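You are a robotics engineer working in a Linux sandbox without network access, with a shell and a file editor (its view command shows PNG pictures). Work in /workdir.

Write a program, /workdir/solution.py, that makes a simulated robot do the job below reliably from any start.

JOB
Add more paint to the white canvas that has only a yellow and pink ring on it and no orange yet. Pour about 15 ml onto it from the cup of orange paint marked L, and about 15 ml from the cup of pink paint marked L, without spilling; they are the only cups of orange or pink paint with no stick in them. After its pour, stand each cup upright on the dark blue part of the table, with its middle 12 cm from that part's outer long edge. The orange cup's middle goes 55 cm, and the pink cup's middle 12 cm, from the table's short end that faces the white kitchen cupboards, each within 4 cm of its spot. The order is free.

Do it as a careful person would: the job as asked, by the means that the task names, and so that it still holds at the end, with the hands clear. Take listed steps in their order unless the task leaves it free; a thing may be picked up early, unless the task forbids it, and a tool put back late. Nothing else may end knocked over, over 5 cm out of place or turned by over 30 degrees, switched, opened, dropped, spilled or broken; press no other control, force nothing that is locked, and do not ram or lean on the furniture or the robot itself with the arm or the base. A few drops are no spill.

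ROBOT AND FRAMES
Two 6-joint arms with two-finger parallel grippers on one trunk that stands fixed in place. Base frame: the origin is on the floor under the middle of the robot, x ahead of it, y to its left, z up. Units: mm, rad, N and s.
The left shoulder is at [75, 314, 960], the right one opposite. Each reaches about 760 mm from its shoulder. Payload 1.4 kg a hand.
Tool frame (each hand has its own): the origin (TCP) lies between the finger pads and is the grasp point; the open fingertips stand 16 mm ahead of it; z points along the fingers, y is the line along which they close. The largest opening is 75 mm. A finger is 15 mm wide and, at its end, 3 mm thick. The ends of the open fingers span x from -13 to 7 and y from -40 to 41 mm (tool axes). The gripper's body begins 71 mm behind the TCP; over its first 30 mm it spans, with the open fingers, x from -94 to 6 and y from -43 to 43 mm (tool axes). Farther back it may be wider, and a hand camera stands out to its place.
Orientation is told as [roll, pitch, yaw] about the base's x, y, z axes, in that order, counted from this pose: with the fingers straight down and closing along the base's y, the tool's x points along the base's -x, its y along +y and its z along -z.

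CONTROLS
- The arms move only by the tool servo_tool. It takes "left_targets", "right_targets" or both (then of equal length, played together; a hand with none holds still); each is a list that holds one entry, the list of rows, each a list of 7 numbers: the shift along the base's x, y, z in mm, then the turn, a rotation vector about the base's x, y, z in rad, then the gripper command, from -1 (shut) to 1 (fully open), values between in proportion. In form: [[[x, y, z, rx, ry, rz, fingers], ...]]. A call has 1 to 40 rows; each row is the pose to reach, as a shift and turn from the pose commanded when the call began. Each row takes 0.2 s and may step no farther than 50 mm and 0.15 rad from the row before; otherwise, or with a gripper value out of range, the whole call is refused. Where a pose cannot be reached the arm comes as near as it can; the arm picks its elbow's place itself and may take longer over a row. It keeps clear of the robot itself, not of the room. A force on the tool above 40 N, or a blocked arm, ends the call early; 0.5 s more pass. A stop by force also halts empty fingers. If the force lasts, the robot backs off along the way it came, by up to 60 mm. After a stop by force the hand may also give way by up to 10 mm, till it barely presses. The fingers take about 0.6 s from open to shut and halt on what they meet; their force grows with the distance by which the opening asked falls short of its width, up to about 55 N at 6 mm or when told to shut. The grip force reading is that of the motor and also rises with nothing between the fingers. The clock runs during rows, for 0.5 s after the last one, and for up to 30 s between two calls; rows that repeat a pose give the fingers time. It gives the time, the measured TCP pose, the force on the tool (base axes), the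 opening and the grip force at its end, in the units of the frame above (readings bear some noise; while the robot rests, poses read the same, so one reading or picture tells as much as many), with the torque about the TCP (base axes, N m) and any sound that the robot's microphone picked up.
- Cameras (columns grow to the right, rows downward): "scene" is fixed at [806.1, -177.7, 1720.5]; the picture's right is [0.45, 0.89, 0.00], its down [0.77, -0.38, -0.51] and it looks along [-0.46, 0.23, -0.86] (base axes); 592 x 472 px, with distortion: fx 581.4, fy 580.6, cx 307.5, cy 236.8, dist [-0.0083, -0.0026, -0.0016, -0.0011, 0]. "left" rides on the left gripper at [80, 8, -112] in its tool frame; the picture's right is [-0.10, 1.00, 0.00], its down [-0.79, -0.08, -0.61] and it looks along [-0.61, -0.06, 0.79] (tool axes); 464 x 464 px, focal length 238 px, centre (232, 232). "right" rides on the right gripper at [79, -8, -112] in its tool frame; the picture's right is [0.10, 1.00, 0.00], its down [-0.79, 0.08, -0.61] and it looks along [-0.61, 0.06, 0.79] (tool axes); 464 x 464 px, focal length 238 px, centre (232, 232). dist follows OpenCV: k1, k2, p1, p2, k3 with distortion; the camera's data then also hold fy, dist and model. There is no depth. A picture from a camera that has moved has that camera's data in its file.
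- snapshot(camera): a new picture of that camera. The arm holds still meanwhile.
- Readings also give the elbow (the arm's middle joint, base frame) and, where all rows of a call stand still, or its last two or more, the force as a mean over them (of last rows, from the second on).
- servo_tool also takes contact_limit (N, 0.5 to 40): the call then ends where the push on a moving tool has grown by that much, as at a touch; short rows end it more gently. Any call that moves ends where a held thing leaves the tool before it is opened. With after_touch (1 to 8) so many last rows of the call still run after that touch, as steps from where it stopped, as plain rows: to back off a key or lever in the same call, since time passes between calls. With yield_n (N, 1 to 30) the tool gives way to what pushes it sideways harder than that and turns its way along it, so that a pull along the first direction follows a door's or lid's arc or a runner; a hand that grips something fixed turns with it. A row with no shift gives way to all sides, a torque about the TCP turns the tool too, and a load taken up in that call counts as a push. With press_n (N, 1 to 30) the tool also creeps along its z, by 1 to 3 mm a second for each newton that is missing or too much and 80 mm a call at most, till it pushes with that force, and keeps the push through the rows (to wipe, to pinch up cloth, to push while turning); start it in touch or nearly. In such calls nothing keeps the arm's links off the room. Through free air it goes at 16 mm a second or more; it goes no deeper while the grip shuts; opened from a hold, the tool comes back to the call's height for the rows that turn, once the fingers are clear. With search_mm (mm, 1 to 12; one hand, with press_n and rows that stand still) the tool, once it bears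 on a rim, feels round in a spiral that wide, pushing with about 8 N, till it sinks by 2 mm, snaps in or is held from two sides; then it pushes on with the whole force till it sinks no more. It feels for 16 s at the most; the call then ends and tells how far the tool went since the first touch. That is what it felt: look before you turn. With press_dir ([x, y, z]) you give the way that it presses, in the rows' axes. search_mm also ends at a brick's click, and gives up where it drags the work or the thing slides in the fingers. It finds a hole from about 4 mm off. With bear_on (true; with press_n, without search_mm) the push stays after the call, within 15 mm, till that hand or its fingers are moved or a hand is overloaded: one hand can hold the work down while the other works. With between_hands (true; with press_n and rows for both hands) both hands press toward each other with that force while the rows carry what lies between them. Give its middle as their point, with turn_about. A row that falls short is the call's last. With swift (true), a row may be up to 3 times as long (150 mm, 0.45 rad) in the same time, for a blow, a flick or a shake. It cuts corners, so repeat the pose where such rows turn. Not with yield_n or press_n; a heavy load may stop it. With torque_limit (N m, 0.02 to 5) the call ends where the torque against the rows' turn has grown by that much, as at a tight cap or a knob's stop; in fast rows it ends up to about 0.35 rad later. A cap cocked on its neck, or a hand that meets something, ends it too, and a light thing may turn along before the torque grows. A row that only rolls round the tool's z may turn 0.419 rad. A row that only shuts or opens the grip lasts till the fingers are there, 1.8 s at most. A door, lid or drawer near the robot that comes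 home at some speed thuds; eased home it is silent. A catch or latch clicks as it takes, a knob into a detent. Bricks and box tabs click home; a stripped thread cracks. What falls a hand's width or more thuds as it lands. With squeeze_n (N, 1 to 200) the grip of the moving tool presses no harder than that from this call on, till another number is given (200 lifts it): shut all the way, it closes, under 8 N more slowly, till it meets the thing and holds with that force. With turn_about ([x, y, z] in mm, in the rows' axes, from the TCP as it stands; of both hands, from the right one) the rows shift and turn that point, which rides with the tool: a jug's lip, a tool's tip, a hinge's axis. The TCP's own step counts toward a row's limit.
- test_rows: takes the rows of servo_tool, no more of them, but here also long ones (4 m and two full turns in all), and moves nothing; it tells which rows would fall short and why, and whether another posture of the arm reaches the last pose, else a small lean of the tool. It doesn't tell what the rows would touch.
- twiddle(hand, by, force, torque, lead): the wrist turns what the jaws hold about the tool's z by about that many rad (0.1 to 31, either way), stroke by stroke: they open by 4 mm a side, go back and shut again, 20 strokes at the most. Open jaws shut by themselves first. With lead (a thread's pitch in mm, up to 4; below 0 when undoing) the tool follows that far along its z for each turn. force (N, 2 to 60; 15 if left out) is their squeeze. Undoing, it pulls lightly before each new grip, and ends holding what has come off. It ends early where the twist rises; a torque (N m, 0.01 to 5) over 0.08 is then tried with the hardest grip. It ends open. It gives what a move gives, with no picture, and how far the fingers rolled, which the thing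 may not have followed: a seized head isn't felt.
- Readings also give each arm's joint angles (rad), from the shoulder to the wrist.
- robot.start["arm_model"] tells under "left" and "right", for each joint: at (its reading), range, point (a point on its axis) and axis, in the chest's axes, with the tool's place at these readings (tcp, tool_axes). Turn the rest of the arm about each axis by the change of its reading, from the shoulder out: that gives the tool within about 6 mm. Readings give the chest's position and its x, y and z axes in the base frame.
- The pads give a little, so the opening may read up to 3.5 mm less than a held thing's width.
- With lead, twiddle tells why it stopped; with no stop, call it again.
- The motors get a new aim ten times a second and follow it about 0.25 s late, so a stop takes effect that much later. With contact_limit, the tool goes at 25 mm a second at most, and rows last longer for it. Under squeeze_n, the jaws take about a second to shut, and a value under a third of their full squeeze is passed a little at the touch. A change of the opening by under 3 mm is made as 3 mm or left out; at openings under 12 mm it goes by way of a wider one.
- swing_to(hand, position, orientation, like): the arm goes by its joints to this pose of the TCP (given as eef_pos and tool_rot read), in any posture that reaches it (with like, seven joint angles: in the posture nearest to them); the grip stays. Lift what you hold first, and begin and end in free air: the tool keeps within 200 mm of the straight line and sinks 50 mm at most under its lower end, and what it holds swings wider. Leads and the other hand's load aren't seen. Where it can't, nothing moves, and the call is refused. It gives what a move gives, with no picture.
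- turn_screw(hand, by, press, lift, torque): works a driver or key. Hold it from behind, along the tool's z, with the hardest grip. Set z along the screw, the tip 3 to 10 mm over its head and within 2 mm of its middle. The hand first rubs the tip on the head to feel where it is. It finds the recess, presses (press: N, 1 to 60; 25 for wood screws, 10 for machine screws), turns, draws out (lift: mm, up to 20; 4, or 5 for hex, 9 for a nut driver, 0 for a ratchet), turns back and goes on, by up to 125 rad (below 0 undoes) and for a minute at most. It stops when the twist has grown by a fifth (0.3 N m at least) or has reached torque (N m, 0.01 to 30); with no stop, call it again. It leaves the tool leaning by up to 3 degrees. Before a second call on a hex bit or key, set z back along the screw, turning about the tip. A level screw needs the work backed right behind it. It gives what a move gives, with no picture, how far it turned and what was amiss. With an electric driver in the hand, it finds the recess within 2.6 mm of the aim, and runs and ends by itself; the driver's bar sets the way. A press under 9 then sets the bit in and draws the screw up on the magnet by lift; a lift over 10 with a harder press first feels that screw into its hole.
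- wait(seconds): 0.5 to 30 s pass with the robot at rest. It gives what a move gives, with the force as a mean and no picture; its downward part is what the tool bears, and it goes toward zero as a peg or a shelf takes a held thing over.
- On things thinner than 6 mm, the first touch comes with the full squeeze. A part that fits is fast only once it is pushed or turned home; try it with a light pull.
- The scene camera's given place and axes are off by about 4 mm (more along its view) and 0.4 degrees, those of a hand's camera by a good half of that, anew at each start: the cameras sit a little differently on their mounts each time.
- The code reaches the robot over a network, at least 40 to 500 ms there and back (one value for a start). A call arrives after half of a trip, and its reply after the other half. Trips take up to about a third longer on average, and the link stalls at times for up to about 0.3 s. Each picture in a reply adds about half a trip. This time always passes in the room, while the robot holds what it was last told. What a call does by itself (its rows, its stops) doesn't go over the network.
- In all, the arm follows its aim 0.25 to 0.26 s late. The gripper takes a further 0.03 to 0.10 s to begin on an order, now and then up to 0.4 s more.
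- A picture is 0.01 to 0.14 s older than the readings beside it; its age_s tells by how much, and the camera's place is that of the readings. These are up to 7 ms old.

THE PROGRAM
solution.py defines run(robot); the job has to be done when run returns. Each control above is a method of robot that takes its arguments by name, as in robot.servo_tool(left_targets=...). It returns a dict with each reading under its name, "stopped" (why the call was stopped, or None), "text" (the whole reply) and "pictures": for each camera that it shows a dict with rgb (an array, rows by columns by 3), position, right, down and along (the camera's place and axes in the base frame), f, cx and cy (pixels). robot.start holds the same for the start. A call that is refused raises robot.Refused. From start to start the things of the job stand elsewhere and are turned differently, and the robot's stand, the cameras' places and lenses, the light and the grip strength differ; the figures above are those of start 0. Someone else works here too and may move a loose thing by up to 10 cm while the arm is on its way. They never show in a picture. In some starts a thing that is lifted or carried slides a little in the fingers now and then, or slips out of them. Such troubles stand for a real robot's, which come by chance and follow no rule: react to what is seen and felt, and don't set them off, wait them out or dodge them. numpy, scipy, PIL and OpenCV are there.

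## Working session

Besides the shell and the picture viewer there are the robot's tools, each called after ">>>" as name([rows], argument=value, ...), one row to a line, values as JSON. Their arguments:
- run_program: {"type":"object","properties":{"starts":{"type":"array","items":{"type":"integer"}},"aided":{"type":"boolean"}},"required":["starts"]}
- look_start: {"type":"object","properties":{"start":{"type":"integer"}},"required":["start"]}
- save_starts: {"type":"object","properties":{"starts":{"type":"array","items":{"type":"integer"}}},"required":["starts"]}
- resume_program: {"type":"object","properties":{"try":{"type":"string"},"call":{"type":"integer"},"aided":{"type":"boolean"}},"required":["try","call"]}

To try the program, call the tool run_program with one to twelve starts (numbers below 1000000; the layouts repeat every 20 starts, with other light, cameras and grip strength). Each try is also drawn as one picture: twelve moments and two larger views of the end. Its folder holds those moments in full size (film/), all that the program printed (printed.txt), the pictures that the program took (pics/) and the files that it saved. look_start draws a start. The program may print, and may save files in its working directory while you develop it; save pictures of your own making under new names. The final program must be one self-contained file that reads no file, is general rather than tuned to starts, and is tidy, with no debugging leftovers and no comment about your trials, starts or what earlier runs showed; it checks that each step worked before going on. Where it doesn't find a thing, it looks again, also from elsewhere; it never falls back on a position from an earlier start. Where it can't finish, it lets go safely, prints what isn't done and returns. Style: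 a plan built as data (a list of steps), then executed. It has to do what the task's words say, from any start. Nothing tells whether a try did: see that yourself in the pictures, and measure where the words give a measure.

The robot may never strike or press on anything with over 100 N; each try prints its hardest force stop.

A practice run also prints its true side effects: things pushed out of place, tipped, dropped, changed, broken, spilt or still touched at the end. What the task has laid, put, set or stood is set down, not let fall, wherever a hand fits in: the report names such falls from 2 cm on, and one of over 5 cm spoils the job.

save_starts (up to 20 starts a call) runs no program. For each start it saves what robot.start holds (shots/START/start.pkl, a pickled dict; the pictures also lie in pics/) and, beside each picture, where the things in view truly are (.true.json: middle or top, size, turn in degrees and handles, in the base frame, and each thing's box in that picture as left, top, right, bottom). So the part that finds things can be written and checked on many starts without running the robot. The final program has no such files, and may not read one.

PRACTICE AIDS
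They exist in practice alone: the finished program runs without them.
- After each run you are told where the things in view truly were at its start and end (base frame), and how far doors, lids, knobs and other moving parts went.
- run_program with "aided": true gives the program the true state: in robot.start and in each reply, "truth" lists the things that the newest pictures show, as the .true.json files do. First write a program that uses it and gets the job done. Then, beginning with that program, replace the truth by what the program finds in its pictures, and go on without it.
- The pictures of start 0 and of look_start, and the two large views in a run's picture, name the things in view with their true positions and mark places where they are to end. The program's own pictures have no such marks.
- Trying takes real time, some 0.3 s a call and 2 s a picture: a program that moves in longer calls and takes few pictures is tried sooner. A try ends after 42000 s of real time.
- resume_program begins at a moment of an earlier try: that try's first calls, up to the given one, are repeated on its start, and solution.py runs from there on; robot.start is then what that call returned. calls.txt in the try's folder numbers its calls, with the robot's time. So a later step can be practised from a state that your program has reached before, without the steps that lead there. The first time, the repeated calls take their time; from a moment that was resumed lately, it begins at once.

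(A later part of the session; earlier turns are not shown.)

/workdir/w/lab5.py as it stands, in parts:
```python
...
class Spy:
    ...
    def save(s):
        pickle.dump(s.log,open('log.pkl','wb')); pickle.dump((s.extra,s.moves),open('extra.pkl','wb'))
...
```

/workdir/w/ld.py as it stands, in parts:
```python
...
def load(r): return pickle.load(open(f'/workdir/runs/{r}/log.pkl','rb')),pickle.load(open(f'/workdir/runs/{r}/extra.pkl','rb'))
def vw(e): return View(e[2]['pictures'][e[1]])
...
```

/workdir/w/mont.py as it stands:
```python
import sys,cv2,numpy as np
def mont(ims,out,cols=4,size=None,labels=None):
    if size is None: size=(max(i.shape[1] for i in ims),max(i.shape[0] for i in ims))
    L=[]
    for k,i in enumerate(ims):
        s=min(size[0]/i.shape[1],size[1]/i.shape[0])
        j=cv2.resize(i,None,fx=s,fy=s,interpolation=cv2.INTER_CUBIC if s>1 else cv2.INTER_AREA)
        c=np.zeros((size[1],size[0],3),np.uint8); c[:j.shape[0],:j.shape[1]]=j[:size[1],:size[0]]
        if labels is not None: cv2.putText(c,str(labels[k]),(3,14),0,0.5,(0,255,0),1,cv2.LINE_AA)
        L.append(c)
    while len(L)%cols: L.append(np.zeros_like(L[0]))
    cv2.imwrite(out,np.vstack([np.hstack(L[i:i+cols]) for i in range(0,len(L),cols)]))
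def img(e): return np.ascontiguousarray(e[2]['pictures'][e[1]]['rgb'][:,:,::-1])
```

```bash
cd /workdir; cat w/lab5.py w/flag.py w/build.sh w/ld.py; ls; ls runs 2>/dev/null | tail -5
```

```text
# ======== lab
import pickle,sys
np.set_printoptions(precision=1,suppress=True,linewidth=160)
class Spy:
    def __init__(s,r):
        s.r=r; s.start=r.start; s.Refused=r.Refused; s.last=r.start; s.log=[]; s.extra={}; s.moves=[]
    def tag(s):
        f=sys._getframe(); names=[]; col=''
        while f:
            if f.f_code.co_name in dir(Job)+['dump','levels'] and not f.f_code.co_name.startswith('__'): names.append(f.f_code.co_name)
            c=f.f_locals.get('cup')
            if isinstance(c,Cup): col=c.colour
            f=f.f_back
        return col+' '+'/'.join(names[::-1])
    def snapshot(s,camera):
        r=s.r.snapshot(camera=camera)
        s.log.append((s.tag(),camera,r,{k:v for k,v in s.last.items() if k not in('pictures','text','arm_model','truth')})); return r
    def _n(s,r):
        s.last=r; s.moves.append((s.tag(),{k:v for k,v in r.items() if k not in('pictures','truth')})); return r
    def servo_tool(s,**k): return s._n(s.r.servo_tool(**k))
    def wait(s,**k): return s._n(s.r.wait(**k))
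    def test_rows(s,**k): return s.r.test_rows(**k)
    def save(s):
        pickle.dump(s.log,open('log.pkl','wb')); pickle.dump((s.extra,s.moves),open('extra.pkl','wb'))
def dump_spot(job,h,avoid):
    T,C=job.table,job.canvas
    g=plane_grid(np.arange(250,650,10.),np.arange(100,520,10.)*h.outward,TABLE_Z).reshape(-1,3)
    def sc(p):
        d=T.distances(p); r=h.radius(p)
        return min(d[0]+10,270-d[0],d[1]+10,C.gap(p),*[np.linalg.norm((p-a)[:2])-40 for a in avoid],75)-0.03*abs(r-450)-0.02*abs(p[1])-100*(r>540 or r<300)
    return max(g,key=sc)
def dump(job,cup):
    h=cup.hand; S=job.robot; pp=dump_spot(job,h,[job.table.place(*cup.spot)]); S.extra[cup.colour+' pp']=pp
    sp=Spout(h,cup.hold,pp-8*UP,np.radians(95))
    h.move(sp.pose(0).shifted(30*UP),*sp.poses(0,10,20,30,40,50),speed=100,turn_rate=0.35)
    h.move(*sp.poses(60,70),turn_rate=0.2); h.move(*sp.poses(80,90,100,108),turn_rate=0.05); h.wait(25)
    h.move(*sp.poses(100,90,80,70,60,50),turn_rate=0.4); h.wait(2); h.move(*sp.poses(40,30,20,10,0),speed=100)
_run,_pour,_meter,_set=run,Job.pour,Job.meter,Job.set_down
def pour(job,cup):
    if MODE!='total': _pour(job,cup)
    if MODE!='clean': dump(job,cup)
def meter(job,helper,cup,spout,gauge):
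    S=job.robot; W=[]; w0=gauge.width
    def width(v): W.append(w0(v)); return W[-1]
    gauge.width=width; S.extra[cup.colour+' gauge']=(gauge.pixels,gauge.cast,gauge.old,W,spout.aim,cup.hold.centre,cup.hold.axis); S.extra['C']=(job.canvas.centre,job.canvas.yaw)
    _meter(job,helper,cup,spout,gauge); print([int(w) for w in W if w],len(W))
Job.pour,Job.meter=pour,meter
def run(robot):
    S=Spy(robot)
    try: _run(S)
    finally: S.save()
MODE='rest'
#!/bin/bash
cd /workdir; cat src/*.py "$@" > solution.py
import sys,pickle,json,glob; sys.path.insert(0,'/workdir/w')
from mont import mont,img
exec(''.join(open(f).read() for f in sorted(glob.glob('/workdir/src/*.py'))))
np.set_printoptions(precision=1,suppress=True,linewidth=170)
def load(r): return pickle.load(open(f'/workdir/runs/{r}/log.pkl','rb')),pickle.load(open(f'/workdir/runs/{r}/extra.pkl','rb'))
def vw(e): return View(e[2]['pictures'][e[1]])
def get(L,tag,cam=None): return [e for e in L if e[0]==tag and (cam is None or e[1]==cam)]
def things(r):
    t=r.get('truth',[])
    return t['things'] if isinstance(t,dict) else t
def puddle(V,pp,col):
    g=plane_grid(pp[0]+np.arange(-90,90,.5),pp[1]+np.arange(-90,90,.5),802); rgb=np.nan_to_num(V.colours(V.project(g)))
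    m=paint_mask(rgb,col,0.45); n,lb,st,_=cv2.connectedComponentsWithStats(m.astype(np.uint8))
    if n<2: return 0,rgb
    k=1+st[1:,4].argmax(); hull=cv2.convexHull(np.argwhere(lb==k)[:,::-1].astype(np.int32)); c=hull[:,0].mean(0); M=cv2.moments(hull); c=np.array([M['m10'],M['m01']])/M['m00']
    r0=np.sqrt(M['m00']/np.pi); R=(rgb[...,0]/255)**1.0; rs=[]
    rr=np.arange(r0-14,r0+14,.25)
    for t in np.arange(0,2*np.pi,np.pi/36):
        p=map_coordinates(R,[c[1]+rr*np.sin(t),c[0]+rr*np.cos(t)],order=1); lo,hi=p[-12:].mean(),p[:20].mean()
        rs.append(rr[0]+0.25*np.clip((p-lo)/(hi-lo),0,1).sum() if hi-lo>0.3 else np.nan)
    rs=np.array(rs)/2; rs[np.abs(rs-np.nanmedian(rs))>5]=np.nan
    return np.pi*np.nanmean(rs**2),rgb
pics
runs
shots
solution.py
src
start0
w
010_start7
011_start10
011_start11
011_start8
011_start9
```

```bash
cd /workdir; echo "MODE='rest'" > w/flag.py; w/build.sh w/lab5.py w/flag.py; python -c "import solution"
```

```text
(no output)
```

>>> run_program(starts=[8,12], aided=true)

```text
start 8: the program ran to its end; ended at 444 s after 181 calls; force stops 0; side effects: spilled 35 ml or g; something was spilt; picture: runs/012_start8/film.png
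truly, at the start (base frame, mm): paint cup middle [496.0, 364.0, 835.0], turned -174.0 degrees; ring patterned canvas middle [396.0, 9.0, 809.0], turned -98.0 degrees; pouring table top [696.0, 334.0, 800.0], turned -90.0 degrees; paint cup middle [475.0, -218.0, 835.0], turned -175.0 degrees; paint cup middle [672.0, -228.0, 837.0], turned -90.0 degrees; paint cup middle [678.0, -163.0, 837.0], turned -90.0 degrees; yellow-tipped cup-a stirring stick middle [685.0, -148.0, 856.0], turned -114.0 degrees; paint cup middle [670.0, -77.0, 837.0], turned -90.0 degrees; orange-tipped cup-a stirring stick middle [675.0, -61.0, 856.0], turned -108.0 degrees; paint cup middle [678.0, 491.0, 837.0], turned -90.0 degrees; plastic tumbler middle [681.0, 710.0, 838.0], turned -90.0 degrees; paint cup middle [681.0, 389.0, 837.0], turned -90.0 degrees; orange-tipped cup-g stirring stick middle [684.0, 373.0, 856.0], turned 99.0 degrees; paper cup middle [782.0, -78.0, 831.0], turned -80.0 degrees
truly, at the end (base frame, mm): paint cup middle [373.0, 277.0, 835.0], turned 173.0 degrees; ring patterned canvas middle [396.0, 9.0, 809.0], turned -98.0 degrees; pouring table top [696.0, 334.0, 800.0], turned -90.0 degrees; paint cup middle [362.0, -152.0, 835.0], turned -159.0 degrees; pink-tipped cup-g stirring stick middle [658.0, 239.0, 854.0], turned -12.0 degrees; orange-tipped cup-g stirring stick middle [684.0, 373.0, 856.0], turned 99.0 degrees; paint cup middle [671.0, 303.0, 837.0], turned -90.0 degrees
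Poured about 15 ml of orange paint.
[25, 34, 37, 38, 40, 45, 52, 58, 63, 66, 66, 66] 23
Poured about 15 ml of pink paint.
[23, 29, 31, 35, 40, 47, 51, 54, 57, 59] 18
The orange cup stands 16 mm from its spot.
The pink cup stands 6 mm from its spot.
The job is done.

start 12: the program ran to its end; ended at 417 s after 197 calls; force stops 0; side effects: spilled 29 ml or g; something was spilt; picture: runs/012_start12/film.png
truly, at the start (base frame, mm): paint cup middle [412.0, 365.0, 835.0], turned 36.0 degrees; ring patterned canvas middle [367.0, 46.0, 808.0], turned 156.0 degrees; pouring table top [696.0, 334.0, 800.0], turned -90.0 degrees; paint cup middle [508.0, -218.0, 835.0], turned 177.0 degrees; paint cup middle [672.0, -228.0, 837.0], turned -90.0 degrees; paint cup middle [678.0, -163.0, 837.0], turned -90.0 degrees; yellow-tipped cup-a stirring stick middle [685.0, -148.0, 856.0], turned -114.0 degrees; paint cup middle [670.0, -77.0, 837.0], turned -90.0 degrees; orange-tipped cup-a stirring stick middle [675.0, -61.0, 856.0], turned -108.0 degrees; paint cup middle [678.0, 491.0, 837.0], turned -90.0 degrees; paint cup middle [706.0, 558.0, 837.0], turned -90.0 degrees; paint cup middle [681.0, 389.0, 837.0], turned -90.0 degrees; paper cup middle [782.0, -78.0, 831.0], turned -80.0 degrees
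truly, at the end (base frame, mm): paint cup middle [359.0, 271.0, 835.0], turned 23.0 degrees; ring patterned canvas middle [367.0, 46.0, 808.0], turned 156.0 degrees; pouring table top [696.0, 334.0, 800.0], turned -90.0 degrees; paint cup middle [369.0, -157.0, 835.0], turned -167.0 degrees; pink-tipped cup-g stirring stick middle [658.0, 239.0, 854.0], turned -12.0 degrees
Poured about 15 ml of orange paint.
[11, 23, 29, 34, 42, 47, 48, 49, 51, 55, 60, 63, 67, 71, 73] 24
Poured about 15 ml of pink paint.
[21, 26, 27, 32, 37, 41, 44, 47, 50, 51, 51, 51] 24
The orange cup stands 2 mm from its spot.
The pink cup stands 13 mm from its spot.
The job is done.
```

View /workdir/runs/012_start8/film.png

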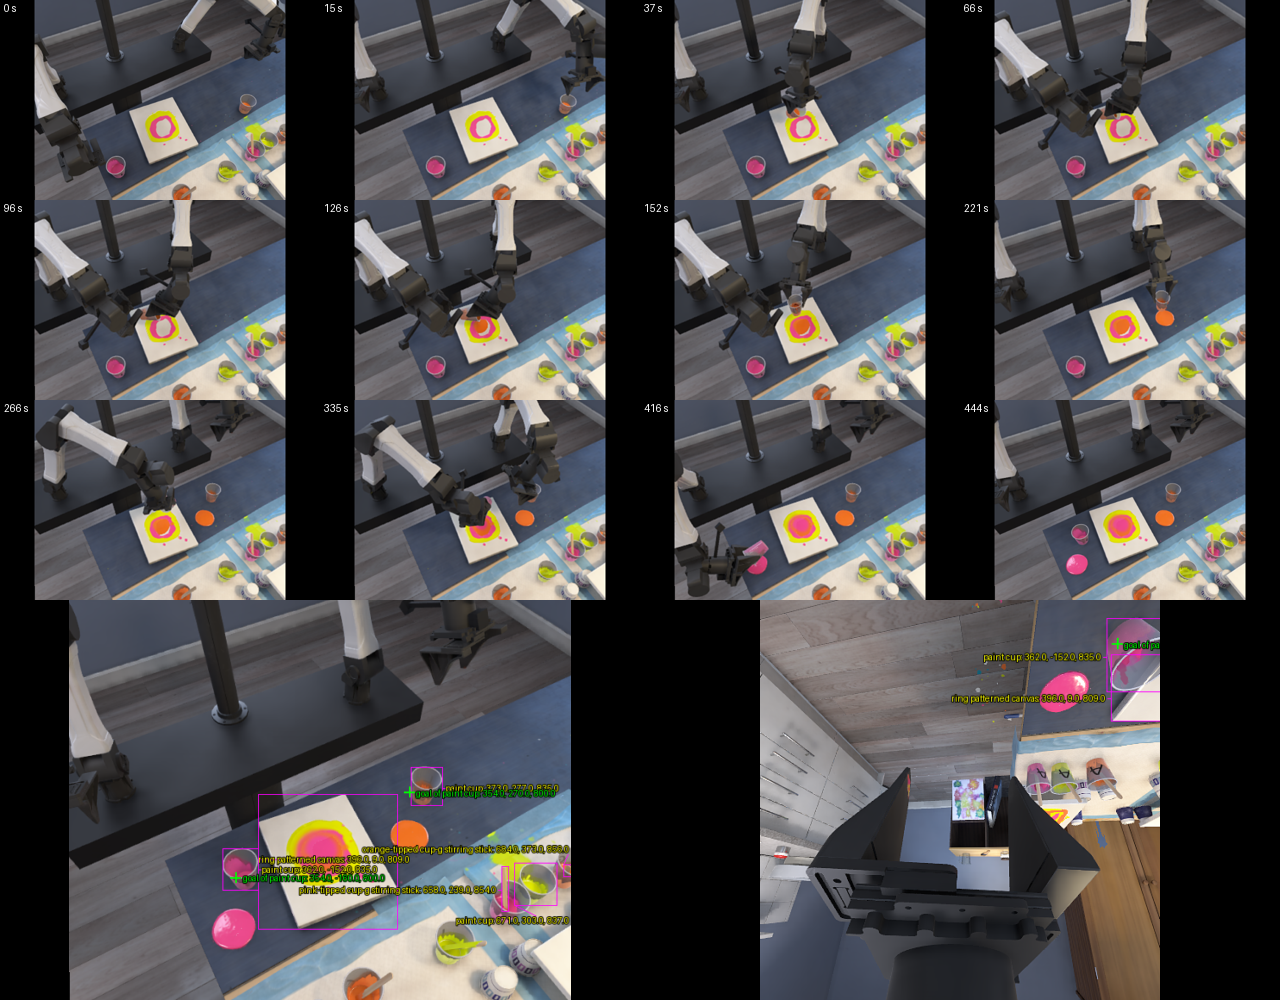

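```bash
cd /workdir; ls runs/012_start8 runs/012_start8/film; cat runs/012_start8/calls.txt | cut -c1-150 | head -120
```

```text
runs/012_start8:
calls.txt
extra.pkl
film
film.png
log.pkl
pics
printed.txt
solution.py

runs/012_start8/film:
00_0s.png
01_15s.png
02_37s.png
03_66s.png
04_96s.png
05_126s.png
06_152s.png
07_221s.png
08_266s.png
09_335s.png
10_416s.png
11_444s.png
1 3.1 s servo_tool
2 5.9 s servo_tool
3 6.3 s snapshot
4 8.1 s snapshot
5 8.7 s test_rows
6 11.8 s servo_tool
7 12.1 s snapshot
8 12.6 s test_rows
9 14.8 s servo_tool
10 15.2 s snapshot
11 15.8 s test_rows
12 19.3 s servo_tool
13 19.6 s snapshot
14 21.8 s servo_tool
15 24.8 s servo_tool
16 25.1 s snapshot
17 27.5 s servo_tool
18 27.8 s snapshot
19 28.4 s test_rows
20 37.3 s servo_tool
21 39.5 s servo_tool
22 39.8 s snapshot
23 41.6 s servo_tool
24 42.8 s servo_tool
25 43.2 s snapshot
26 44.7 s servo_tool
27 45.1 s test_rows
28 50.5 s servo_tool
29 50.8 s snapshot
30 52.4 s servo_tool
31 54.8 s servo_tool
32 55.2 s snapshot
33 58.6 s servo_tool
34 59.0 s snapshot
35 62.4 s servo_tool
36 62.7 s snapshot
37 66.1 s servo_tool
38 66.4 s snapshot
39 69.8 s servo_tool
40 70.2 s snapshot
41 73.6 s servo_tool
42 73.9 s snapshot
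43 77.3 s servo_tool
44 77.7 s snapshot
45 81.0 s servo_tool
46 81.4 s snapshot
47 84.8 s servo_tool
48 85.1 s snapshot
49 88.5 s servo_tool
50 88.8 s snapshot
51 92.2 s servo_tool
52 92.5 s snapshot
53 95.9 s servo_tool
54 96.2 s snapshot
55 99.7 s servo_tool
56 100.0 s snapshot
57 103.4 s servo_tool
58 103.7 s snapshot
59 107.1 s servo_tool
60 107.5 s snapshot
61 110.9 s servo_tool
62 111.2 s snapshot
63 114.6 s servo_tool
64 114.9 s snapshot
65 118.3 s servo_tool
66 118.6 s snapshot
67 122.0 s servo_tool
68 122.3 s snapshot
69 125.7 s servo_tool
70 126.1 s snapshot
71 129.5 s servo_tool
72 129.8 s snapshot
73 133.2 s servo_tool
74 133.6 s snapshot
75 137.0 s servo_tool
76 137.3 s snapshot
77 140.7 s servo_tool
78 141.0 s snapshot
79 143.8 s servo_tool
80 147.7 s wait
81 151.5 s servo_tool
82 156.9 s servo_tool
83 165.4 s servo_tool
84 168.4 s servo_tool
85 177.3 s servo_tool
86 184.1 s servo_tool
87 209.9 s wait
88 214.3 s servo_tool
89 217.2 s wait
90 221.2 s servo_tool
91 224.0 s servo_tool
92 224.4 s snapshot
93 226.5 s servo_tool
94 229.7 s servo_tool
95 230.0 s snapshot
96 232.2 s servo_tool
97 234.1 s servo_tool
98 237.1 s servo_tool
99 237.4 s snapshot
100 238.1 s test_rows
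101 241.3 s servo_tool
102 241.7 s snapshot
103 242.2 s test_rows
104 245.5 s servo_tool
105 246.7 s servo_tool
106 247.0 s snapshot
107 249.2 s servo_tool
108 250.4 s servo_tool
109 253.3 s servo_tool
110 253.6 s snapshot
111 256.0 s servo_tool
112 256.3 s snapshot
113 257.0 s test_rows
114 265.8 s servo_tool
115 266.1 s snapshot
116 267.9 s servo_tool
117 269.2 s servo_tool
118 269.5 s test_rows
119 274.9 s servo_tool
120 275.2 s snapshot
```

>>> run_program(starts=[9,10,11,13,14,15,16,17,18,19], aided=true)

```text
start 9: the program ran to its end; ended at 436 s after 168 calls; force stops 0; side effects: spilled 30 ml or g; something was spilt; picture: runs/013_start9/film.png
truly, at the start (base frame, mm): paint cup middle [477.0, 257.0, 835.0], turned 67.0 degrees; ring patterned canvas middle [434.0, 23.0, 808.0], turned 172.0 degrees; paint cup middle [576.0, -222.0, 835.0], turned -153.0 degrees; paint cup middle [722.0, -278.0, 837.0], turned -90.0 degrees; paint cup middle [728.0, -213.0, 837.0], turned -90.0 degrees; paint cup middle [728.0, 441.0, 837.0], turned -90.0 degrees; pink-tipped cup-p stirring stick middle [740.0, 428.0, 856.0], turned 132.0 degrees; paint cup middle [720.0, -127.0, 837.0], turned -90.0 degrees; orange-tipped cup-a stirring stick middle [725.0, -111.0, 856.0], turned -108.0 degrees; yellow-tipped cup-p stirring stick middle [744.0, 499.0, 854.0], turned 36.0 degrees; paint cup middle [756.0, 508.0, 837.0], turned -90.0 degrees; paint cup middle [732.0, 50.0, 837.0], turned -90.0 degrees; yellow-tipped cup-l stirring stick middle [744.0, 58.0, 854.0], turned -147.0 degrees; paper cup middle [814.0, 159.0, 831.0], turned -75.0 degrees
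truly, at the end (base frame, mm): paint cup middle [406.0, 230.0, 835.0], turned 63.0 degrees; ring patterned canvas middle [434.0, 23.0, 808.0], turned 172.0 degrees; paint cup middle [396.0, -198.0, 835.0], turned -143.0 degrees
Poured about 15 ml of orange paint.
[28, 42, 49, 52, 54, 56, 62, 66, 68, 70, 72] 20
Poured about 15 ml of pink paint.
[25, 31, 31, 37, 41, 46, 50, 55, 60, 63] 16
The orange cup stands 8 mm from its spot.
The pink cup stands 12 mm from its spot.
The job is done.

start 10: the program ran to its end; ended at 269 s after 151 calls; force stops 0; side effects: spilled 13 ml or g; something was spilt; picture: runs/013_start10/film.png
truly, at the start (base frame, mm): paint cup middle [506.0, 348.0, 835.0], turned 92.0 degrees; ring patterned canvas middle [414.0, 27.0, 808.0], turned -73.0 degrees; paint cup middle [639.0, -110.0, 837.0], turned 168.0 degrees; paint cup middle [722.0, -228.0, 837.0], turned -90.0 degrees; pink-tipped cup-a stirring stick middle [736.0, -225.0, 854.0], turned -168.0 degrees; paint cup middle [728.0, -163.0, 837.0], turned -90.0 degrees; yellow-tipped cup-a stirring stick middle [735.0, -148.0, 856.0], turned -114.0 degrees; paint cup middle [720.0, -77.0, 837.0], turned -90.0 degrees; orange-tipped cup-a stirring stick middle [725.0, -61.0, 856.0], turned -108.0 degrees
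truly, at the end (base frame, mm): paint cup middle [413.0, 297.0, 835.0], turned 80.0 degrees; ring patterned canvas middle [414.0, 27.0, 808.0], turned -73.0 degrees; pouring table top [746.0, 334.0, 800.0], turned -90.0 degrees; paint cup middle [639.0, -110.0, 837.0], turned 168.0 degrees
Poured about 15 ml of orange paint.
[63, 70, 72, 74] 22
Trying to pick up the pink cup: no pink cup without a stick stands where one was seen
Trying to pick up the pink cup: no pink cup without a stick stands where one was seen
Trying to pick up the pink cup: no pink cup without a stick stands where one was seen
Trying to pick up the pink cup: no pink cup without a stick stands where one was seen
The orange cup stands 12 mm from its spot.
Not done: pick up the pink cup; pour the pink paint; stand the pink cup on its spot; check the pink cup's place.

start 11: the program ran to its end; ended at 249 s after 164 calls; force stops 0; side effects: spilled 16 ml or g; something was spilt; picture: runs/013_start11/film.png
truly, at the start (base frame, mm): paint cup middle [637.0, 165.0, 837.0], turned -178.0 degrees; ring patterned canvas middle [407.0, 73.0, 808.0], turned -72.0 degrees; pouring table top [746.0, 334.0, 800.0], turned -90.0 degrees; paint cup middle [576.0, -180.0, 835.0], turned -145.0 degrees; pink-tipped cup-g stirring stick middle [708.0, 239.0, 854.0], turned -12.0 degrees; paint cup middle [721.0, 303.0, 837.0], turned -90.0 degrees; paint cup middle [723.0, 236.0, 837.0], turned -90.0 degrees; paint cup middle [722.0, -228.0, 837.0], turned -90.0 degrees; orange-tipped cup-g stirring stick middle [734.0, 373.0, 856.0], turned 99.0 degrees; paint cup middle [731.0, 389.0, 837.0], turned -90.0 degrees; paint cup middle [728.0, -163.0, 837.0], turned -90.0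 degrees; yellow-tipped cup-a stirring stick middle [735.0, -148.0, 856.0], turned -114.0 degrees; paint cup middle [728.0, 491.0, 837.0], turned -90.0 degrees; pink-tipped cup-p stirring stick middle [740.0, 478.0, 856.0], turned 132.0 degrees; paint cup middle [732.0, 100.0, 837.0], turned -90.0 degrees; yellow-tipped cup-l stirring stick middle [744.0, 108.0, 854.0], turned -147.0 degrees
truly, at the end (base frame, mm): paint cup middle [637.0, 165.0, 837.0], turned -178.0 degrees; ring patterned canvas middle [407.0, 73.0, 808.0], turned -72.0 degrees; pouring table top [746.0, 334.0, 800.0], turned -90.0 degrees; paint cup middle [411.0, -146.0, 835.0], turned -133.0 degrees
Trying to pick up the orange cup: no orange cup without a stick stands where one was seen
Trying to pick up the orange cup: no orange cup without a stick stands where one was seen
Trying to pick up the orange cup: no orange cup without a stick stands where one was seen
Trying to pick up the orange cup: no orange cup without a stick stands where one was seen
Poured about 15 ml of pink paint.
[26, 35, 40, 42, 46, 50, 53, 56, 59] 19
The pink cup stands 10 mm from its spot.
Not done: pick up the orange cup; pour the orange paint; stand the orange cup on its spot; check the orange cup's place.

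start 13: the program ran to its end; ended at 326 s after 168 calls; force stops 0; side effects: spilled 19 ml or g; something was spilt; picture: runs/013_start13/film.png
truly, at the start (base frame, mm): paint cup middle [421.0, 277.0, 835.0], turned -70.0 degrees; ring patterned canvas middle [382.0, -9.0, 808.0], turned -5.0 degrees; paint cup middle [529.0, -243.0, 835.0], turned -163.0 degrees; paint cup middle [672.0, -278.0, 837.0], turned -90.0 degrees; pink-tipped cup-a stirring stick middle [686.0, -275.0, 854.0], turned -168.0 degrees; paint cup middle [678.0, -213.0, 837.0], turned -90.0 degrees; yellow-tipped cup-a stirring stick middle [685.0, -198.0, 856.0], turned -114.0 degrees; paint cup middle [670.0, -127.0, 837.0], turned -90.0 degrees; orange-tipped cup-a stirring stick middle [675.0, -111.0, 856.0], turned -108.0 degrees; paint cup middle [678.0, 441.0, 837.0], turned -90.0 degrees; paper cup middle [794.0, -301.0, 831.0], turned -90.0 degrees; paint cup middle [681.0, 339.0, 837.0], turned -90.0 degrees; paper cup middle [782.0, -128.0, 831.0], turned -80.0 degrees; orange-tipped cup-g stirring stick middle [684.0, 323.0, 856.0], turned 99.0 degrees; paper cup middle [775.0, -63.0, 831.0], turned -90.0 degrees
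truly, at the end (base frame, mm): paint cup middle [348.0, 223.0, 835.0], turned -82.0 degrees; ring patterned canvas middle [382.0, -9.0, 808.0], turned -5.0 degrees; paint cup middle [347.0, -202.0, 835.0], turned -153.0 degrees
Trying to pour the orange paint: the ring isn't seen under the cup
Trying to pour the orange paint: the ring isn't seen under the cup
Trying to pour the orange paint: the ring isn't seen under the cup
Trying to pour the orange paint: the ring isn't seen under the cup
Trying to stand the orange cup on its spot: the left arm stays 273 mm short of its aim
Trying to stand the orange cup on its spot: the left arm stays 36 mm short of its aim
Trying to stand the orange cup on its spot: the left arm stays 36 mm short of its aim
Trying to stand the orange cup on its spot: the left arm stays 36 mm short of its aim
Trying to stand the orange cup on its spot: the left arm stays 36 mm short of its aim
Poured about 15 ml of pink paint.
[23, 29, 36, 42, 46, 50, 54, 54, 54, 54] 18
The pink cup stands 9 mm from its spot.
Not done: pour the orange paint; stand the orange cup on its spot; check the orange cup's place.

start 14: the program ran to its end; ended at 422 s after 201 calls; force stops 0; side effects: spilled 25 ml or g; something was spilt; picture: runs/013_start14/film.png
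truly, at the start (base frame, mm): paint cup middle [465.0, 279.0, 835.0], turned 112.0 degrees; ring patterned canvas middle [376.0, 20.0, 808.0], turned 88.0 degrees; paint cup middle [456.0, -205.0, 835.0], turned 72.0 degrees; paint cup middle [672.0, -278.0, 837.0], turned -90.0 degrees; pink-tipped cup-a stirring stick middle [686.0, -275.0, 854.0], turned -168.0 degrees; paint cup middle [678.0, -213.0, 837.0], turned -90.0 degrees; yellow-tipped cup-a stirring stick middle [685.0, -198.0, 856.0], turned -114.0 degrees; paint cup middle [670.0, -127.0, 837.0], turned -90.0 degrees; orange-tipped cup-a stirring stick middle [675.0, -111.0, 856.0], turned -108.0 degrees; plastic tumbler middle [681.0, 660.0, 838.0], turned -90.0 degrees; orange-tipped cup-p stirring stick middle [710.0, 587.0, 854.0], turned -150.0 degrees; paint cup middle [681.0, 339.0, 837.0], turned -90.0 degrees; orange-tipped cup-g stirring stick middle [684.0, 323.0, 856.0], turned 99.0 degrees; paper cup middle [782.0, -128.0, 831.0], turned -80.0 degrees; paper cup middle [775.0, -63.0, 831.0], turned -90.0 degrees
truly, at the end (base frame, mm): paint cup middle [353.0, 232.0, 835.0], turned 100.0 degrees; ring patterned canvas middle [376.0, 20.0, 808.0], turned 88.0 degrees; paint cup middle [356.0, -209.0, 835.0], turned 74.0 degrees
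Poured about 15 ml of orange paint.
[4, 4, 5, 3, 4, 4, 4, 5, 3, 6, 5, 7, 4, 7, 20, 33, 40, 45, 48, 52, 55, 59, 61, 64, 66, 68] 30
Poured about 15 ml of pink paint.
[23, 28, 29, 35, 42, 47, 52, 55, 58, 61] 21
The orange cup stands 11 mm from its spot.
The pink cup stands 3 mm from its spot.
The job is done.

start 15: the program ran to its end; ended at 315 s after 192 calls; force stops 0; side effects: spilled 13 ml or g; something was spilt; picture: runs/013_start15/film.png
truly, at the start (base frame, mm): paint cup middle [382.0, 327.0, 835.0], turned 180.0 degrees; ring patterned canvas middle [366.0, 47.0, 810.0], turned 158.0 degrees; pouring table top [646.0, 334.0, 800.0], turned -90.0 degrees; paint cup middle [440.0, -204.0, 835.0], turned -167.0 degrees; paint cup middle [622.0, -228.0, 837.0], turned -90.0 degrees; pink-tipped cup-a stirring stick middle [636.0, -225.0, 854.0], turned -168.0 degrees; paint cup middle [628.0, -163.0, 837.0], turned -90.0 degrees; yellow-tipped cup-a stirring stick middle [635.0, -148.0, 856.0], turned -114.0 degrees; paint cup middle [620.0, -77.0, 837.0], turned -90.0 degrees; orange-tipped cup-a stirring stick middle [625.0, -61.0, 856.0], turned -108.0 degrees; paper cup middle [744.0, -251.0, 831.0], turned -90.0 degrees; plastic tumbler middle [631.0, 710.0, 838.0], turned -90.0 degrees; paint cup middle [631.0, 389.0, 837.0], turned -90.0 degrees; orange-tipped cup-g stirring stick middle [634.0, 373.0, 856.0], turned 99.0 degrees; paper cup middle [732.0, -78.0, 831.0], turned -80.0 degrees; paint cup middle [621.0, 303.0, 837.0], turned -90.0 degrees
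truly, at the end (base frame, mm): paint cup middle [301.0, 269.0, 835.0], turned 167.0 degrees; ring patterned canvas middle [366.0, 47.0, 810.0], turned 158.0 degrees; pouring table top [646.0, 334.0, 800.0], turned -90.0 degrees; paint cup middle [440.0, -204.0, 835.0], turned -167.0 degrees; pink-tipped cup-g stirring stick middle [608.0, 239.0, 854.0], turned -12.0 degrees; paint cup middle [621.0, 303.0, 837.0], turned -90.0 degrees; paint cup middle [623.0, 236.0, 837.0], turned -90.0 degrees; orange-tipped cup-g stirring stick middle [634.0, 373.0, 856.0], turned 99.0 degrees; paint cup middle [631.0, 389.0, 837.0], turned -90.0 degrees; paint cup middle [632.0, 100.0, 837.0], turned -90.0 degrees; yellow-tipped cup-l stirring stick middle [644.0, 108.0, 854.0], turned -147.0 degrees; paint cup middle [622.0, -228.0, 837.0], turned -90.0 degrees; paint cup middle [628.0, 491.0, 837.0], turned -90.0 degrees; pink-tipped cup-a stirring stick middle [636.0, -225.0, 854.0], turned -168.0 degrees; pink-tipped cup-p stirring stick middle [640.0, 478.0, 856.0], turned 132.0 degrees
Poured about 15 ml of orange paint.
[22, 34, 39, 40, 43, 50, 55, 60, 64, 67, 71, 75] 26
Trying to stand the orange cup on its spot: the left arm stays 26 mm short of its aim
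Trying to stand the orange cup on its spot: the left arm stays 201 mm short of its aim
Trying to stand the orange cup on its spot: the left arm stays 33 mm short of its aim
Trying to stand the orange cup on its spot: the left arm stays 35 mm short of its aim
Trying to stand the orange cup on its spot: the left arm stays 35 mm short of its aim
Trying to pick up the pink cup: the left arm stays 200 mm short of its aim
Trying to pick up the pink cup: the left arm stays 35 mm short of its aim
Trying to pick up the pink cup: the left arm stays 35 mm short of its aim
Trying to pick up the pink cup: the left arm stays 35 mm short of its aim
Trying to pick up the pink cup: the left arm stays 35 mm short of its aim
Trying to draw the hands clear: the left arm stays 199 mm short of its aim
Trying to draw the hands clear: the left arm stays 35 mm short of its aim
Trying to draw the hands clear: the left arm stays 35 mm short of its aim
Trying to draw the hands clear: the left arm stays 35 mm short of its aim
Trying to draw the hands clear: the left arm stays 35 mm short of its aim
Not done: stand the orange cup on its spot; pick up the pink cup; pour the pink paint; stand the pink cup on its spot; check the orange cup's place; check the pink cup's place; draw the hands clear.

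start 16: the program ran to its end; ended at 394 s after 179 calls; force stops 0; side effects: spilled 30 ml or g; something was spilt; picture: runs/013_start16/film.png
truly, at the start (base frame, mm): paint cup middle [574.0, 235.0, 835.0], turned -15.0 degrees; ring patterned canvas middle [451.0, -11.0, 808.0], turned 73.0 degrees; paint cup middle [542.0, -208.0, 835.0], turned -99.0 degrees; pink-tipped cup-g stirring stick middle [758.0, 189.0, 854.0], turned -12.0 degrees; paint cup middle [771.0, 253.0, 837.0], turned -90.0 degrees; paint cup middle [773.0, 186.0, 837.0], turned -90.0 degrees; paint cup middle [778.0, 441.0, 837.0], turned -90.0 degrees; paint cup middle [770.0, -127.0, 837.0], turned -90.0 degrees; orange-tipped cup-a stirring stick middle [775.0, -111.0, 856.0], turned -108.0 degrees; yellow-tipped cup-p stirring stick middle [794.0, 499.0, 854.0], turned 36.0 degrees
truly, at the end (base frame, mm): paint cup middle [457.0, 227.0, 835.0], turned -18.0 degrees; ring patterned canvas middle [451.0, -11.0, 808.0], turned 73.0 degrees; paint cup middle [457.0, -208.0, 835.0], turned -96.0 degrees
Poured about 15 ml of orange paint.
[26, 44, 51, 53, 58, 63, 67, 71, 72] 20
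Poured about 15 ml of pink paint.
[47, 57, 60, 60] 21
The orange cup stands 3 mm from its spot.
The pink cup stands 3 mm from its spot.
The job is done.

start 17: the program ran to its end; ended at 415 s after 171 calls; force stops 0; side effects: spilled 34 ml or g; something was spilt; picture: runs/013_start17/film.png
truly, at the start (base frame, mm): paint cup middle [476.0, 255.0, 835.0], turned -6.0 degrees; ring patterned canvas middle [450.0, -82.0, 808.0], turned 98.0 degrees; pouring table top [746.0, 234.0, 800.0], turned -90.0 degrees; paint cup middle [534.0, -298.0, 835.0], turned -152.0 degrees; paint cup middle [722.0, -328.0, 837.0], turned -90.0 degrees; paint cup middle [728.0, -263.0, 837.0], turned -90.0 degrees; pink-tipped cup-a stirring stick middle [736.0, -325.0, 854.0], turned -168.0 degrees; yellow-tipped cup-a stirring stick middle [735.0, -248.0, 856.0], turned -114.0 degrees; paint cup middle [731.0, 289.0, 837.0], turned -90.0 degrees; orange-tipped cup-g stirring stick middle [734.0, 273.0, 856.0], turned 99.0 degrees; paint cup middle [721.0, 203.0, 837.0], turned -90.0 degrees; paint cup middle [720.0, -177.0, 837.0], turned -90.0 degrees; paint cup middle [728.0, 391.0, 837.0], turned -90.0 degrees; pink-tipped cup-g stirring stick middle [708.0, 139.0, 854.0], turned -12.0 degrees; orange-tipped cup-a stirring stick middle [725.0, -161.0, 856.0], turned -108.0 degrees; paint cup middle [723.0, 136.0, 837.0], turned -90.0 degrees
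truly, at the end (base frame, mm): paint cup middle [399.0, 167.0, 835.0], turned -21.0 degrees; ring patterned canvas middle [450.0, -82.0, 808.0], turned 98.0 degrees; paint cup middle [397.0, -254.0, 835.0], turned -145.0 degrees
Poured about 15 ml of orange paint.
[22, 33, 36, 41, 49, 60, 63, 67, 70, 72] 17
Poured about 15 ml of pink paint.
[27, 34, 37, 39, 42, 45, 50, 51, 52, 52, 52] 19
The orange cup stands 11 mm from its spot.
The pink cup stands 9 mm from its spot.
The job is done.

start 18: the program ran to its end; ended at 420 s after 184 calls; force stops 0; side effects: spilled 28 ml or g; something was spilt; picture: runs/013_start18/film.png
truly, at the start (base frame, mm): paint cup middle [577.0, 285.0, 835.0], turned 96.0 degrees; ring patterned canvas middle [489.0, 5.0, 808.0], turned 90.0 degrees; pouring table top [796.0, 284.0, 800.0], turned -90.0 degrees; paint cup middle [557.0, -211.0, 835.0], turned 90.0 degrees; pink-tipped cup-g stirring stick middle [758.0, 189.0, 854.0], turned -12.0 degrees; paint cup middle [771.0, 253.0, 837.0], turned -90.0 degrees; orange-tipped cup-g stirring stick middle [784.0, 323.0, 856.0], turned 99.0 degrees; paint cup middle [781.0, 339.0, 837.0], turned -90.0 degrees; paint cup middle [778.0, -213.0, 837.0], turned -90.0 degrees; paint cup middle [773.0, 186.0, 837.0], turned -90.0 degrees; paint cup middle [770.0, -127.0, 837.0], turned -90.0 degrees; orange-tipped cup-a stirring stick middle [775.0, -111.0, 856.0], turned -108.0 degrees; yellow-tipped cup-p stirring stick middle [794.0, 499.0, 854.0], turned 36.0 degrees
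truly, at the end (base frame, mm): paint cup middle [459.0, 226.0, 835.0], turned 89.0 degrees; ring patterned canvas middle [489.0, 5.0, 808.0], turned 90.0 degrees; pouring table top [796.0, 284.0, 800.0], turned -90.0 degrees; paint cup middle [456.0, -199.0, 835.0], turned 96.0 degrees
Poured about 15 ml of orange paint.
[29, 42, 49, 54, 57, 60, 63, 68, 70, 73] 22
Poured about 17 ml of pink paint.
[56, 65, 67] 21
The orange cup stands 6 mm from its spot.
The pink cup stands 6 mm from its spot.
The job is done.

start 19: the program ran to its end; ended at 481 s after 184 calls; force stops 0; side effects: spilled 36 ml or g; something was spilt; picture: runs/013_start19/film.png
truly, at the start (base frame, mm): paint cup middle [477.0, 308.0, 835.0], turned 12.0 degrees; ring patterned canvas middle [423.0, 56.0, 808.0], turned 97.0 degrees; paint cup middle [582.0, -193.0, 835.0], turned 93.0 degrees; paint cup middle [722.0, -228.0, 837.0], turned -90.0 degrees; pink-tipped cup-a stirring stick middle [736.0, -225.0, 854.0], turned -168.0 degrees; paint cup middle [728.0, -163.0, 837.0], turned -90.0 degrees; yellow-tipped cup-a stirring stick middle [735.0, -148.0, 856.0], turned -114.0 degrees; paint cup middle [720.0, -77.0, 837.0], turned -90.0 degrees; orange-tipped cup-a stirring stick middle [725.0, -61.0, 856.0], turned -108.0 degrees
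truly, at the end (base frame, mm): paint cup middle [406.0, 278.0, 835.0], turned 6.0 degrees; ring patterned canvas middle [423.0, 56.0, 808.0], turned 97.0 degrees; paint cup middle [411.0, -163.0, 835.0], turned 103.0 degrees
Poured about 15 ml of orange paint.
[18, 28, 35, 40, 43, 50, 55, 60, 64, 66, 68, 68] 24
Poured about 15 ml of pink paint.
[12, 23, 30, 38, 46, 51, 55, 59, 63] 18
The orange cup stands 7 mm from its spot.
The pink cup stands 8 mm from its spot.
The job is done.
```

```bash
cd /workdir; cat w/mont.py; cat > w/t31.py <<'E'
from ld import *
out=[]
for r,col in (('013_start10','pink'),('013_start11','orange')):
    L,(X,M)=load(r)
    es=[e for e in L if e[0].startswith(col) and 'inspect' in e[0] and 'pick_up' in e[0]]
    print(r,len(es))
    for e in es[:4]:
        V=vw(e); print(e[0],e[1],V.position,V.axes[2]*100)
        out.append(V.rgb.astype(np.uint8))
import PIL.Image as I
W=I.new('RGB',(464*4,464*2))
for k,o in enumerate(out): W.paste(I.fromarray(o),(464*(k%4),464*(k//4)))
W.save('/workdir/w/o.png')
E
cd w; python t31.py
```

```text
import sys,cv2,numpy as np
def mont(ims,out,cols=4,size=None,labels=None):
    if size is None: size=(max(i.shape[1] for i in ims),max(i.shape[0] for i in ims))
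    L=[]
    for k,i in enumerate(ims):
        s=min(size[0]/i.shape[1],size[1]/i.shape[0])
        j=cv2.resize(i,None,fx=s,fy=s,interpolation=cv2.INTER_CUBIC if s>1 else cv2.INTER_AREA)
        c=np.zeros((size[1],size[0],3),np.uint8); c[:j.shape[0],:j.shape[1]]=j[:size[1],:size[0]]
        if labels is not None: cv2.putText(c,str(labels[k]),(3,14),0,0.5,(0,255,0),1,cv2.LINE_AA)
        L.append(c)
    while len(L)%cols: L.append(np.zeros_like(L[0]))
    cv2.imwrite(out,np.vstack([np.hstack(L[i:i+cols]) for i in range(0,len(L),cols)]))
def img(e): return np.ascontiguousarray(e[2]['pictures'][e[1]]['rgb'][:,:,::-1])
013_start10 0
013_start11 6
orange pick_up/locate/inspect left [ 519.2  198.5 1010.6] [ 95.6 -27.3 -10.9]
orange pick_up/locate/inspect left [ 546.1  239.1 1004.9] [ 73.6 -66.7 -11.2]
orange pick_up/locate/inspect left [ 523.1  146.4 1012. ] [ 98.4  14.7 -10.5]
orange pick_up/locate/inspect left [ 506.1  161.1 1006.4] [ 91.1 -33.2 -24.5]
```

View /workdir/w/o.png

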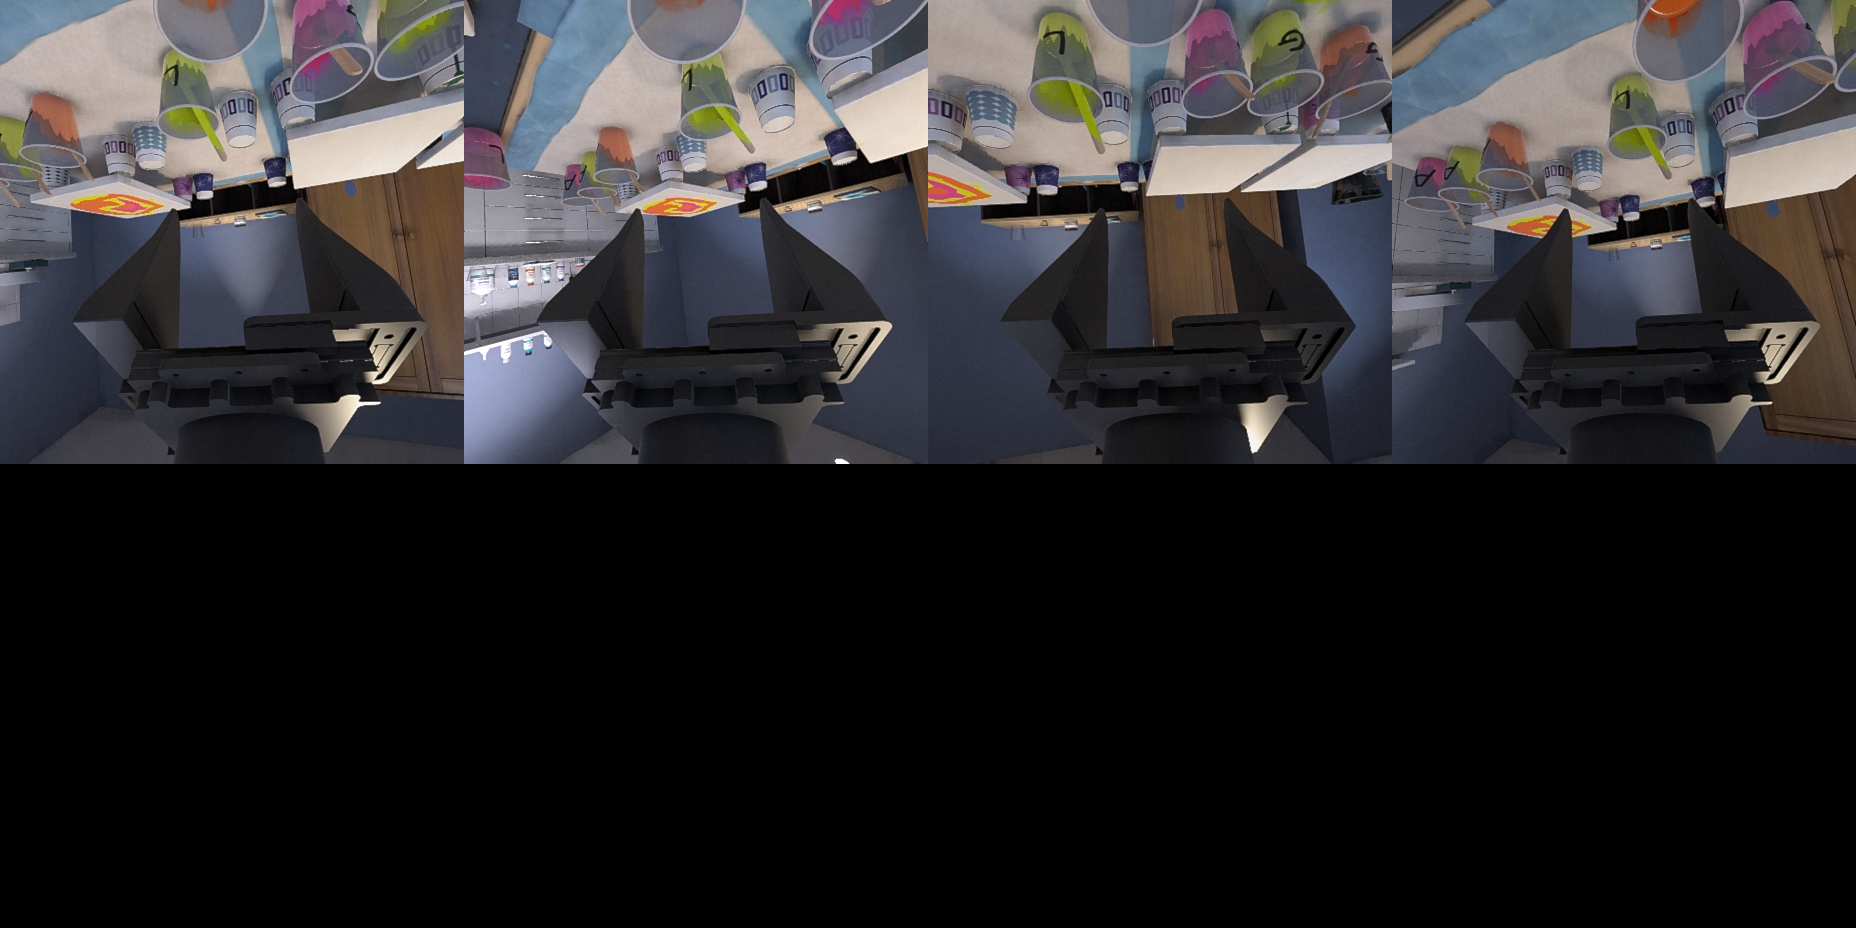

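```bash
cd /workdir; cat > w/t32.py <<'E'
from ld import *
ims=[];lab=[]
L,(X,M)=load('013_start13')
for e in L:
    if e[0].startswith('orange') and ('take_aim' in e[0]): ims.append(img(e)); lab.append(e[0][-20:]); V=vw(e); print(V.position,V.axes[2]*100)
ims=ims[:2]+[img(L[0]),cv2.imread(glob.glob('/workdir/runs/013_start13/film/04*')[0])]
mont(ims,'o.png',4,(464,464))
for r in ('013_start13','013_start15'):
    L,(X,M)=load(r); print(r)
    n=0
    for i,(t,m) in enumerate(M):
        if t.startswith('orange') and ('stand' in t or 'recover' in t):
            n+=1
            if n<14: print(i,t[7:],np.array(m['left_eef_pos']),np.round(m['left_joint angles'],2).tolist(),m['stopped'],[l for l in m['text'].split('\n') if 'short' in l or 'near' in l or 'reach' in l])
E
cd w; python t32.py
```

```text
[ 258.1  -40.6 1012.5] [ 75.7   6.6 -65. ]
[ 253.   -42.5 1017.5] [ 77.1   7.6 -63.3]
[ 253.5  -42.  1016.3] [ 76.5   8.6 -63.8]
[ 255.   -42.7 1019.2] [ 76.4   8.7 -64. ]
013_start13
34 stand/set_down [343.9 225.2 870.9] [0.27, -0.33, 0.0, 2.8, -0.23, 1.6, -0.0] None []
35 stand/set_down [347.7 226.2 843.1] [0.26, -0.18, 0.0, 2.84, -0.41, 1.59, -0.01] None []
36 stand/set_down [353.4 224.8 828.5] [0.26, -0.06, 0.0, 2.87, -0.58, 1.58, -0.02] None []
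37 stand/set_down [351.6 225.3 826.9] [0.26, -0.06, 0.0, 2.88, -0.58, 1.58, -0.02] None []
38 stand/set_down [322.7 232.1 830.3] [0.26, -0.22, 0.0, 2.98, -0.52, 1.57, -0.02] None ["left hand out of reach, approached as far as the arm can: row 4 (row 4: the arm would meet the robot's body; short by 5.0 mm and 0.0 rad)"]
39 stand/set_down [322.7 232.  830.3] [0.26, -0.22, 0.0, 2.98, -0.52, 1.57, -0.02] None ["left hand out of reach, approached as far as the arm can: row 1 (row 1: the arm would meet the robot's body; short by 28.0 mm and 0.0 rad)"]
40 stand/set_down [322.7 232.  830.3] [0.26, -0.22, 0.0, 2.98, -0.52, 1.57, -0.02] None ["left hand out of reach, approached as far as the arm can: row 1 (row 1: the arm would meet the robot's body; short by 27.0 mm and 0.07 rad)"]
41 stand/set_down [322.6 232.  830.2] [0.26, -0.22, 0.0, 2.98, -0.52, 1.57, -0.02] None ["left hand out of reach, approached as far as the arm can: row 1 (row 1: the arm would meet the robot's body; short by 27.0 mm and 0.07 rad)"]
013_start15
54 stand/set_down [295.8 265.8 879.1] [0.16, -0.72, 0.0, 2.91, 0.06, 1.58, -0.04] None []
55 stand/set_down [297.  268.4 864.1] [0.16, -0.66, 0.0, 2.96, -0.04, 1.6, -0.05] None ["left hand out of reach, approached as far as the arm can: row 3 (row 3: the arm would meet the robot's body; short by 5.0 mm and 0.0 rad)"]
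56 stand/set_down [296.9 268.4 864. ] [0.16, -0.66, 0.0, 2.96, -0.04, 1.6, -0.05] None ["left hand out of reach, approached as far as the arm can: row 1 (row 1: the arm would meet the robot's body; short by 7.0 mm and 0.017 rad)"]
57 stand/set_down [296.9 268.4 864. ] [0.16, -0.66, 0.0, 2.96, -0.04, 1.6, -0.05] None ["left hand out of reach, approached as far as the arm can: row 1 (row 1: the arm would meet the robot's body; short by 6.0 mm and 0.017 rad)"]
58 stand/set_down [296.9 268.4 863.9] [0.16, -0.66, 0.0, 2.96, -0.04, 1.6, -0.05] None ["left hand out of reach, approached as far as the arm can: row 1 (row 1: the arm would meet the robot's body; short by 16.0 mm and 0.017 rad)"]
59 stand/set_down [296.8 268.4 863.8] [0.16, -0.66, 0.0, 2.96, -0.04, 1.6, -0.05] None ["left hand out of reach, approached as far as the arm can: row 1 (row 1: the arm would meet the robot's body; short by 5.0 mm and 0.0 rad)"]
60 stand/set_down [296.8 268.4 863.8] [0.16, -0.66, 0.0, 2.96, -0.04, 1.6, -0.05] None ["left hand out of reach, approached as far as the arm can: row 1 (row 1: the arm would meet the robot's body; short by 4.0 mm and 0.0 rad)"]
61 stand/set_down [296.7 268.4 863.7] [0.16, -0.66, 0.0, 2.96, -0.04, 1.6, -0.05] None ["left hand out of reach, approached as far as the arm can: row 1 (row 1: the arm would meet the robot's body; short by 4.0 mm and 0.0 rad)"]
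64 stand/set_down [296.6 269.3 872. ] [0.14, -0.7, 0.0, 2.94, 0.02, 1.57, -0.06] None []
65 stand/set_down [297.9 269.3 863.3] [0.14, -0.65, 0.0, 2.96, -0.05, 1.57, -0.06] None ["left hand out of reach, approached as far as the arm can: row 2 (row 2: the arm would meet the robot's body; short by 8.0 mm and 0.0 rad)"]
66 stand/set_down [297.8 269.3 863.3] [0.14, -0.65, 0.0, 2.96, -0.05, 1.57, -0.06] None ["left hand out of reach, approached as far as the arm can: row 1 (row 1: the arm would meet the robot's body; short by 6.0 mm and 0.0 rad)"]
67 stand/set_down [297.8 269.3 863.2] [0.14, -0.65, 0.0, 2.96, -0.05, 1.57, -0.06] None ["left hand out of reach, approached as far as the arm can: row 1 (row 1: the arm would meet the robot's body; short by 6.0 mm and 0.0 rad)"]
68 stand/set_down [297.7 269.3 863.2] [0.14, -0.65, 0.0, 2.96, -0.05, 1.57, -0.06] None ["left hand out of reach, approached as far as the arm can: row 1 (row 1: the arm would meet the robot's body; short by 15.0 mm and 0.017 rad)"]
```

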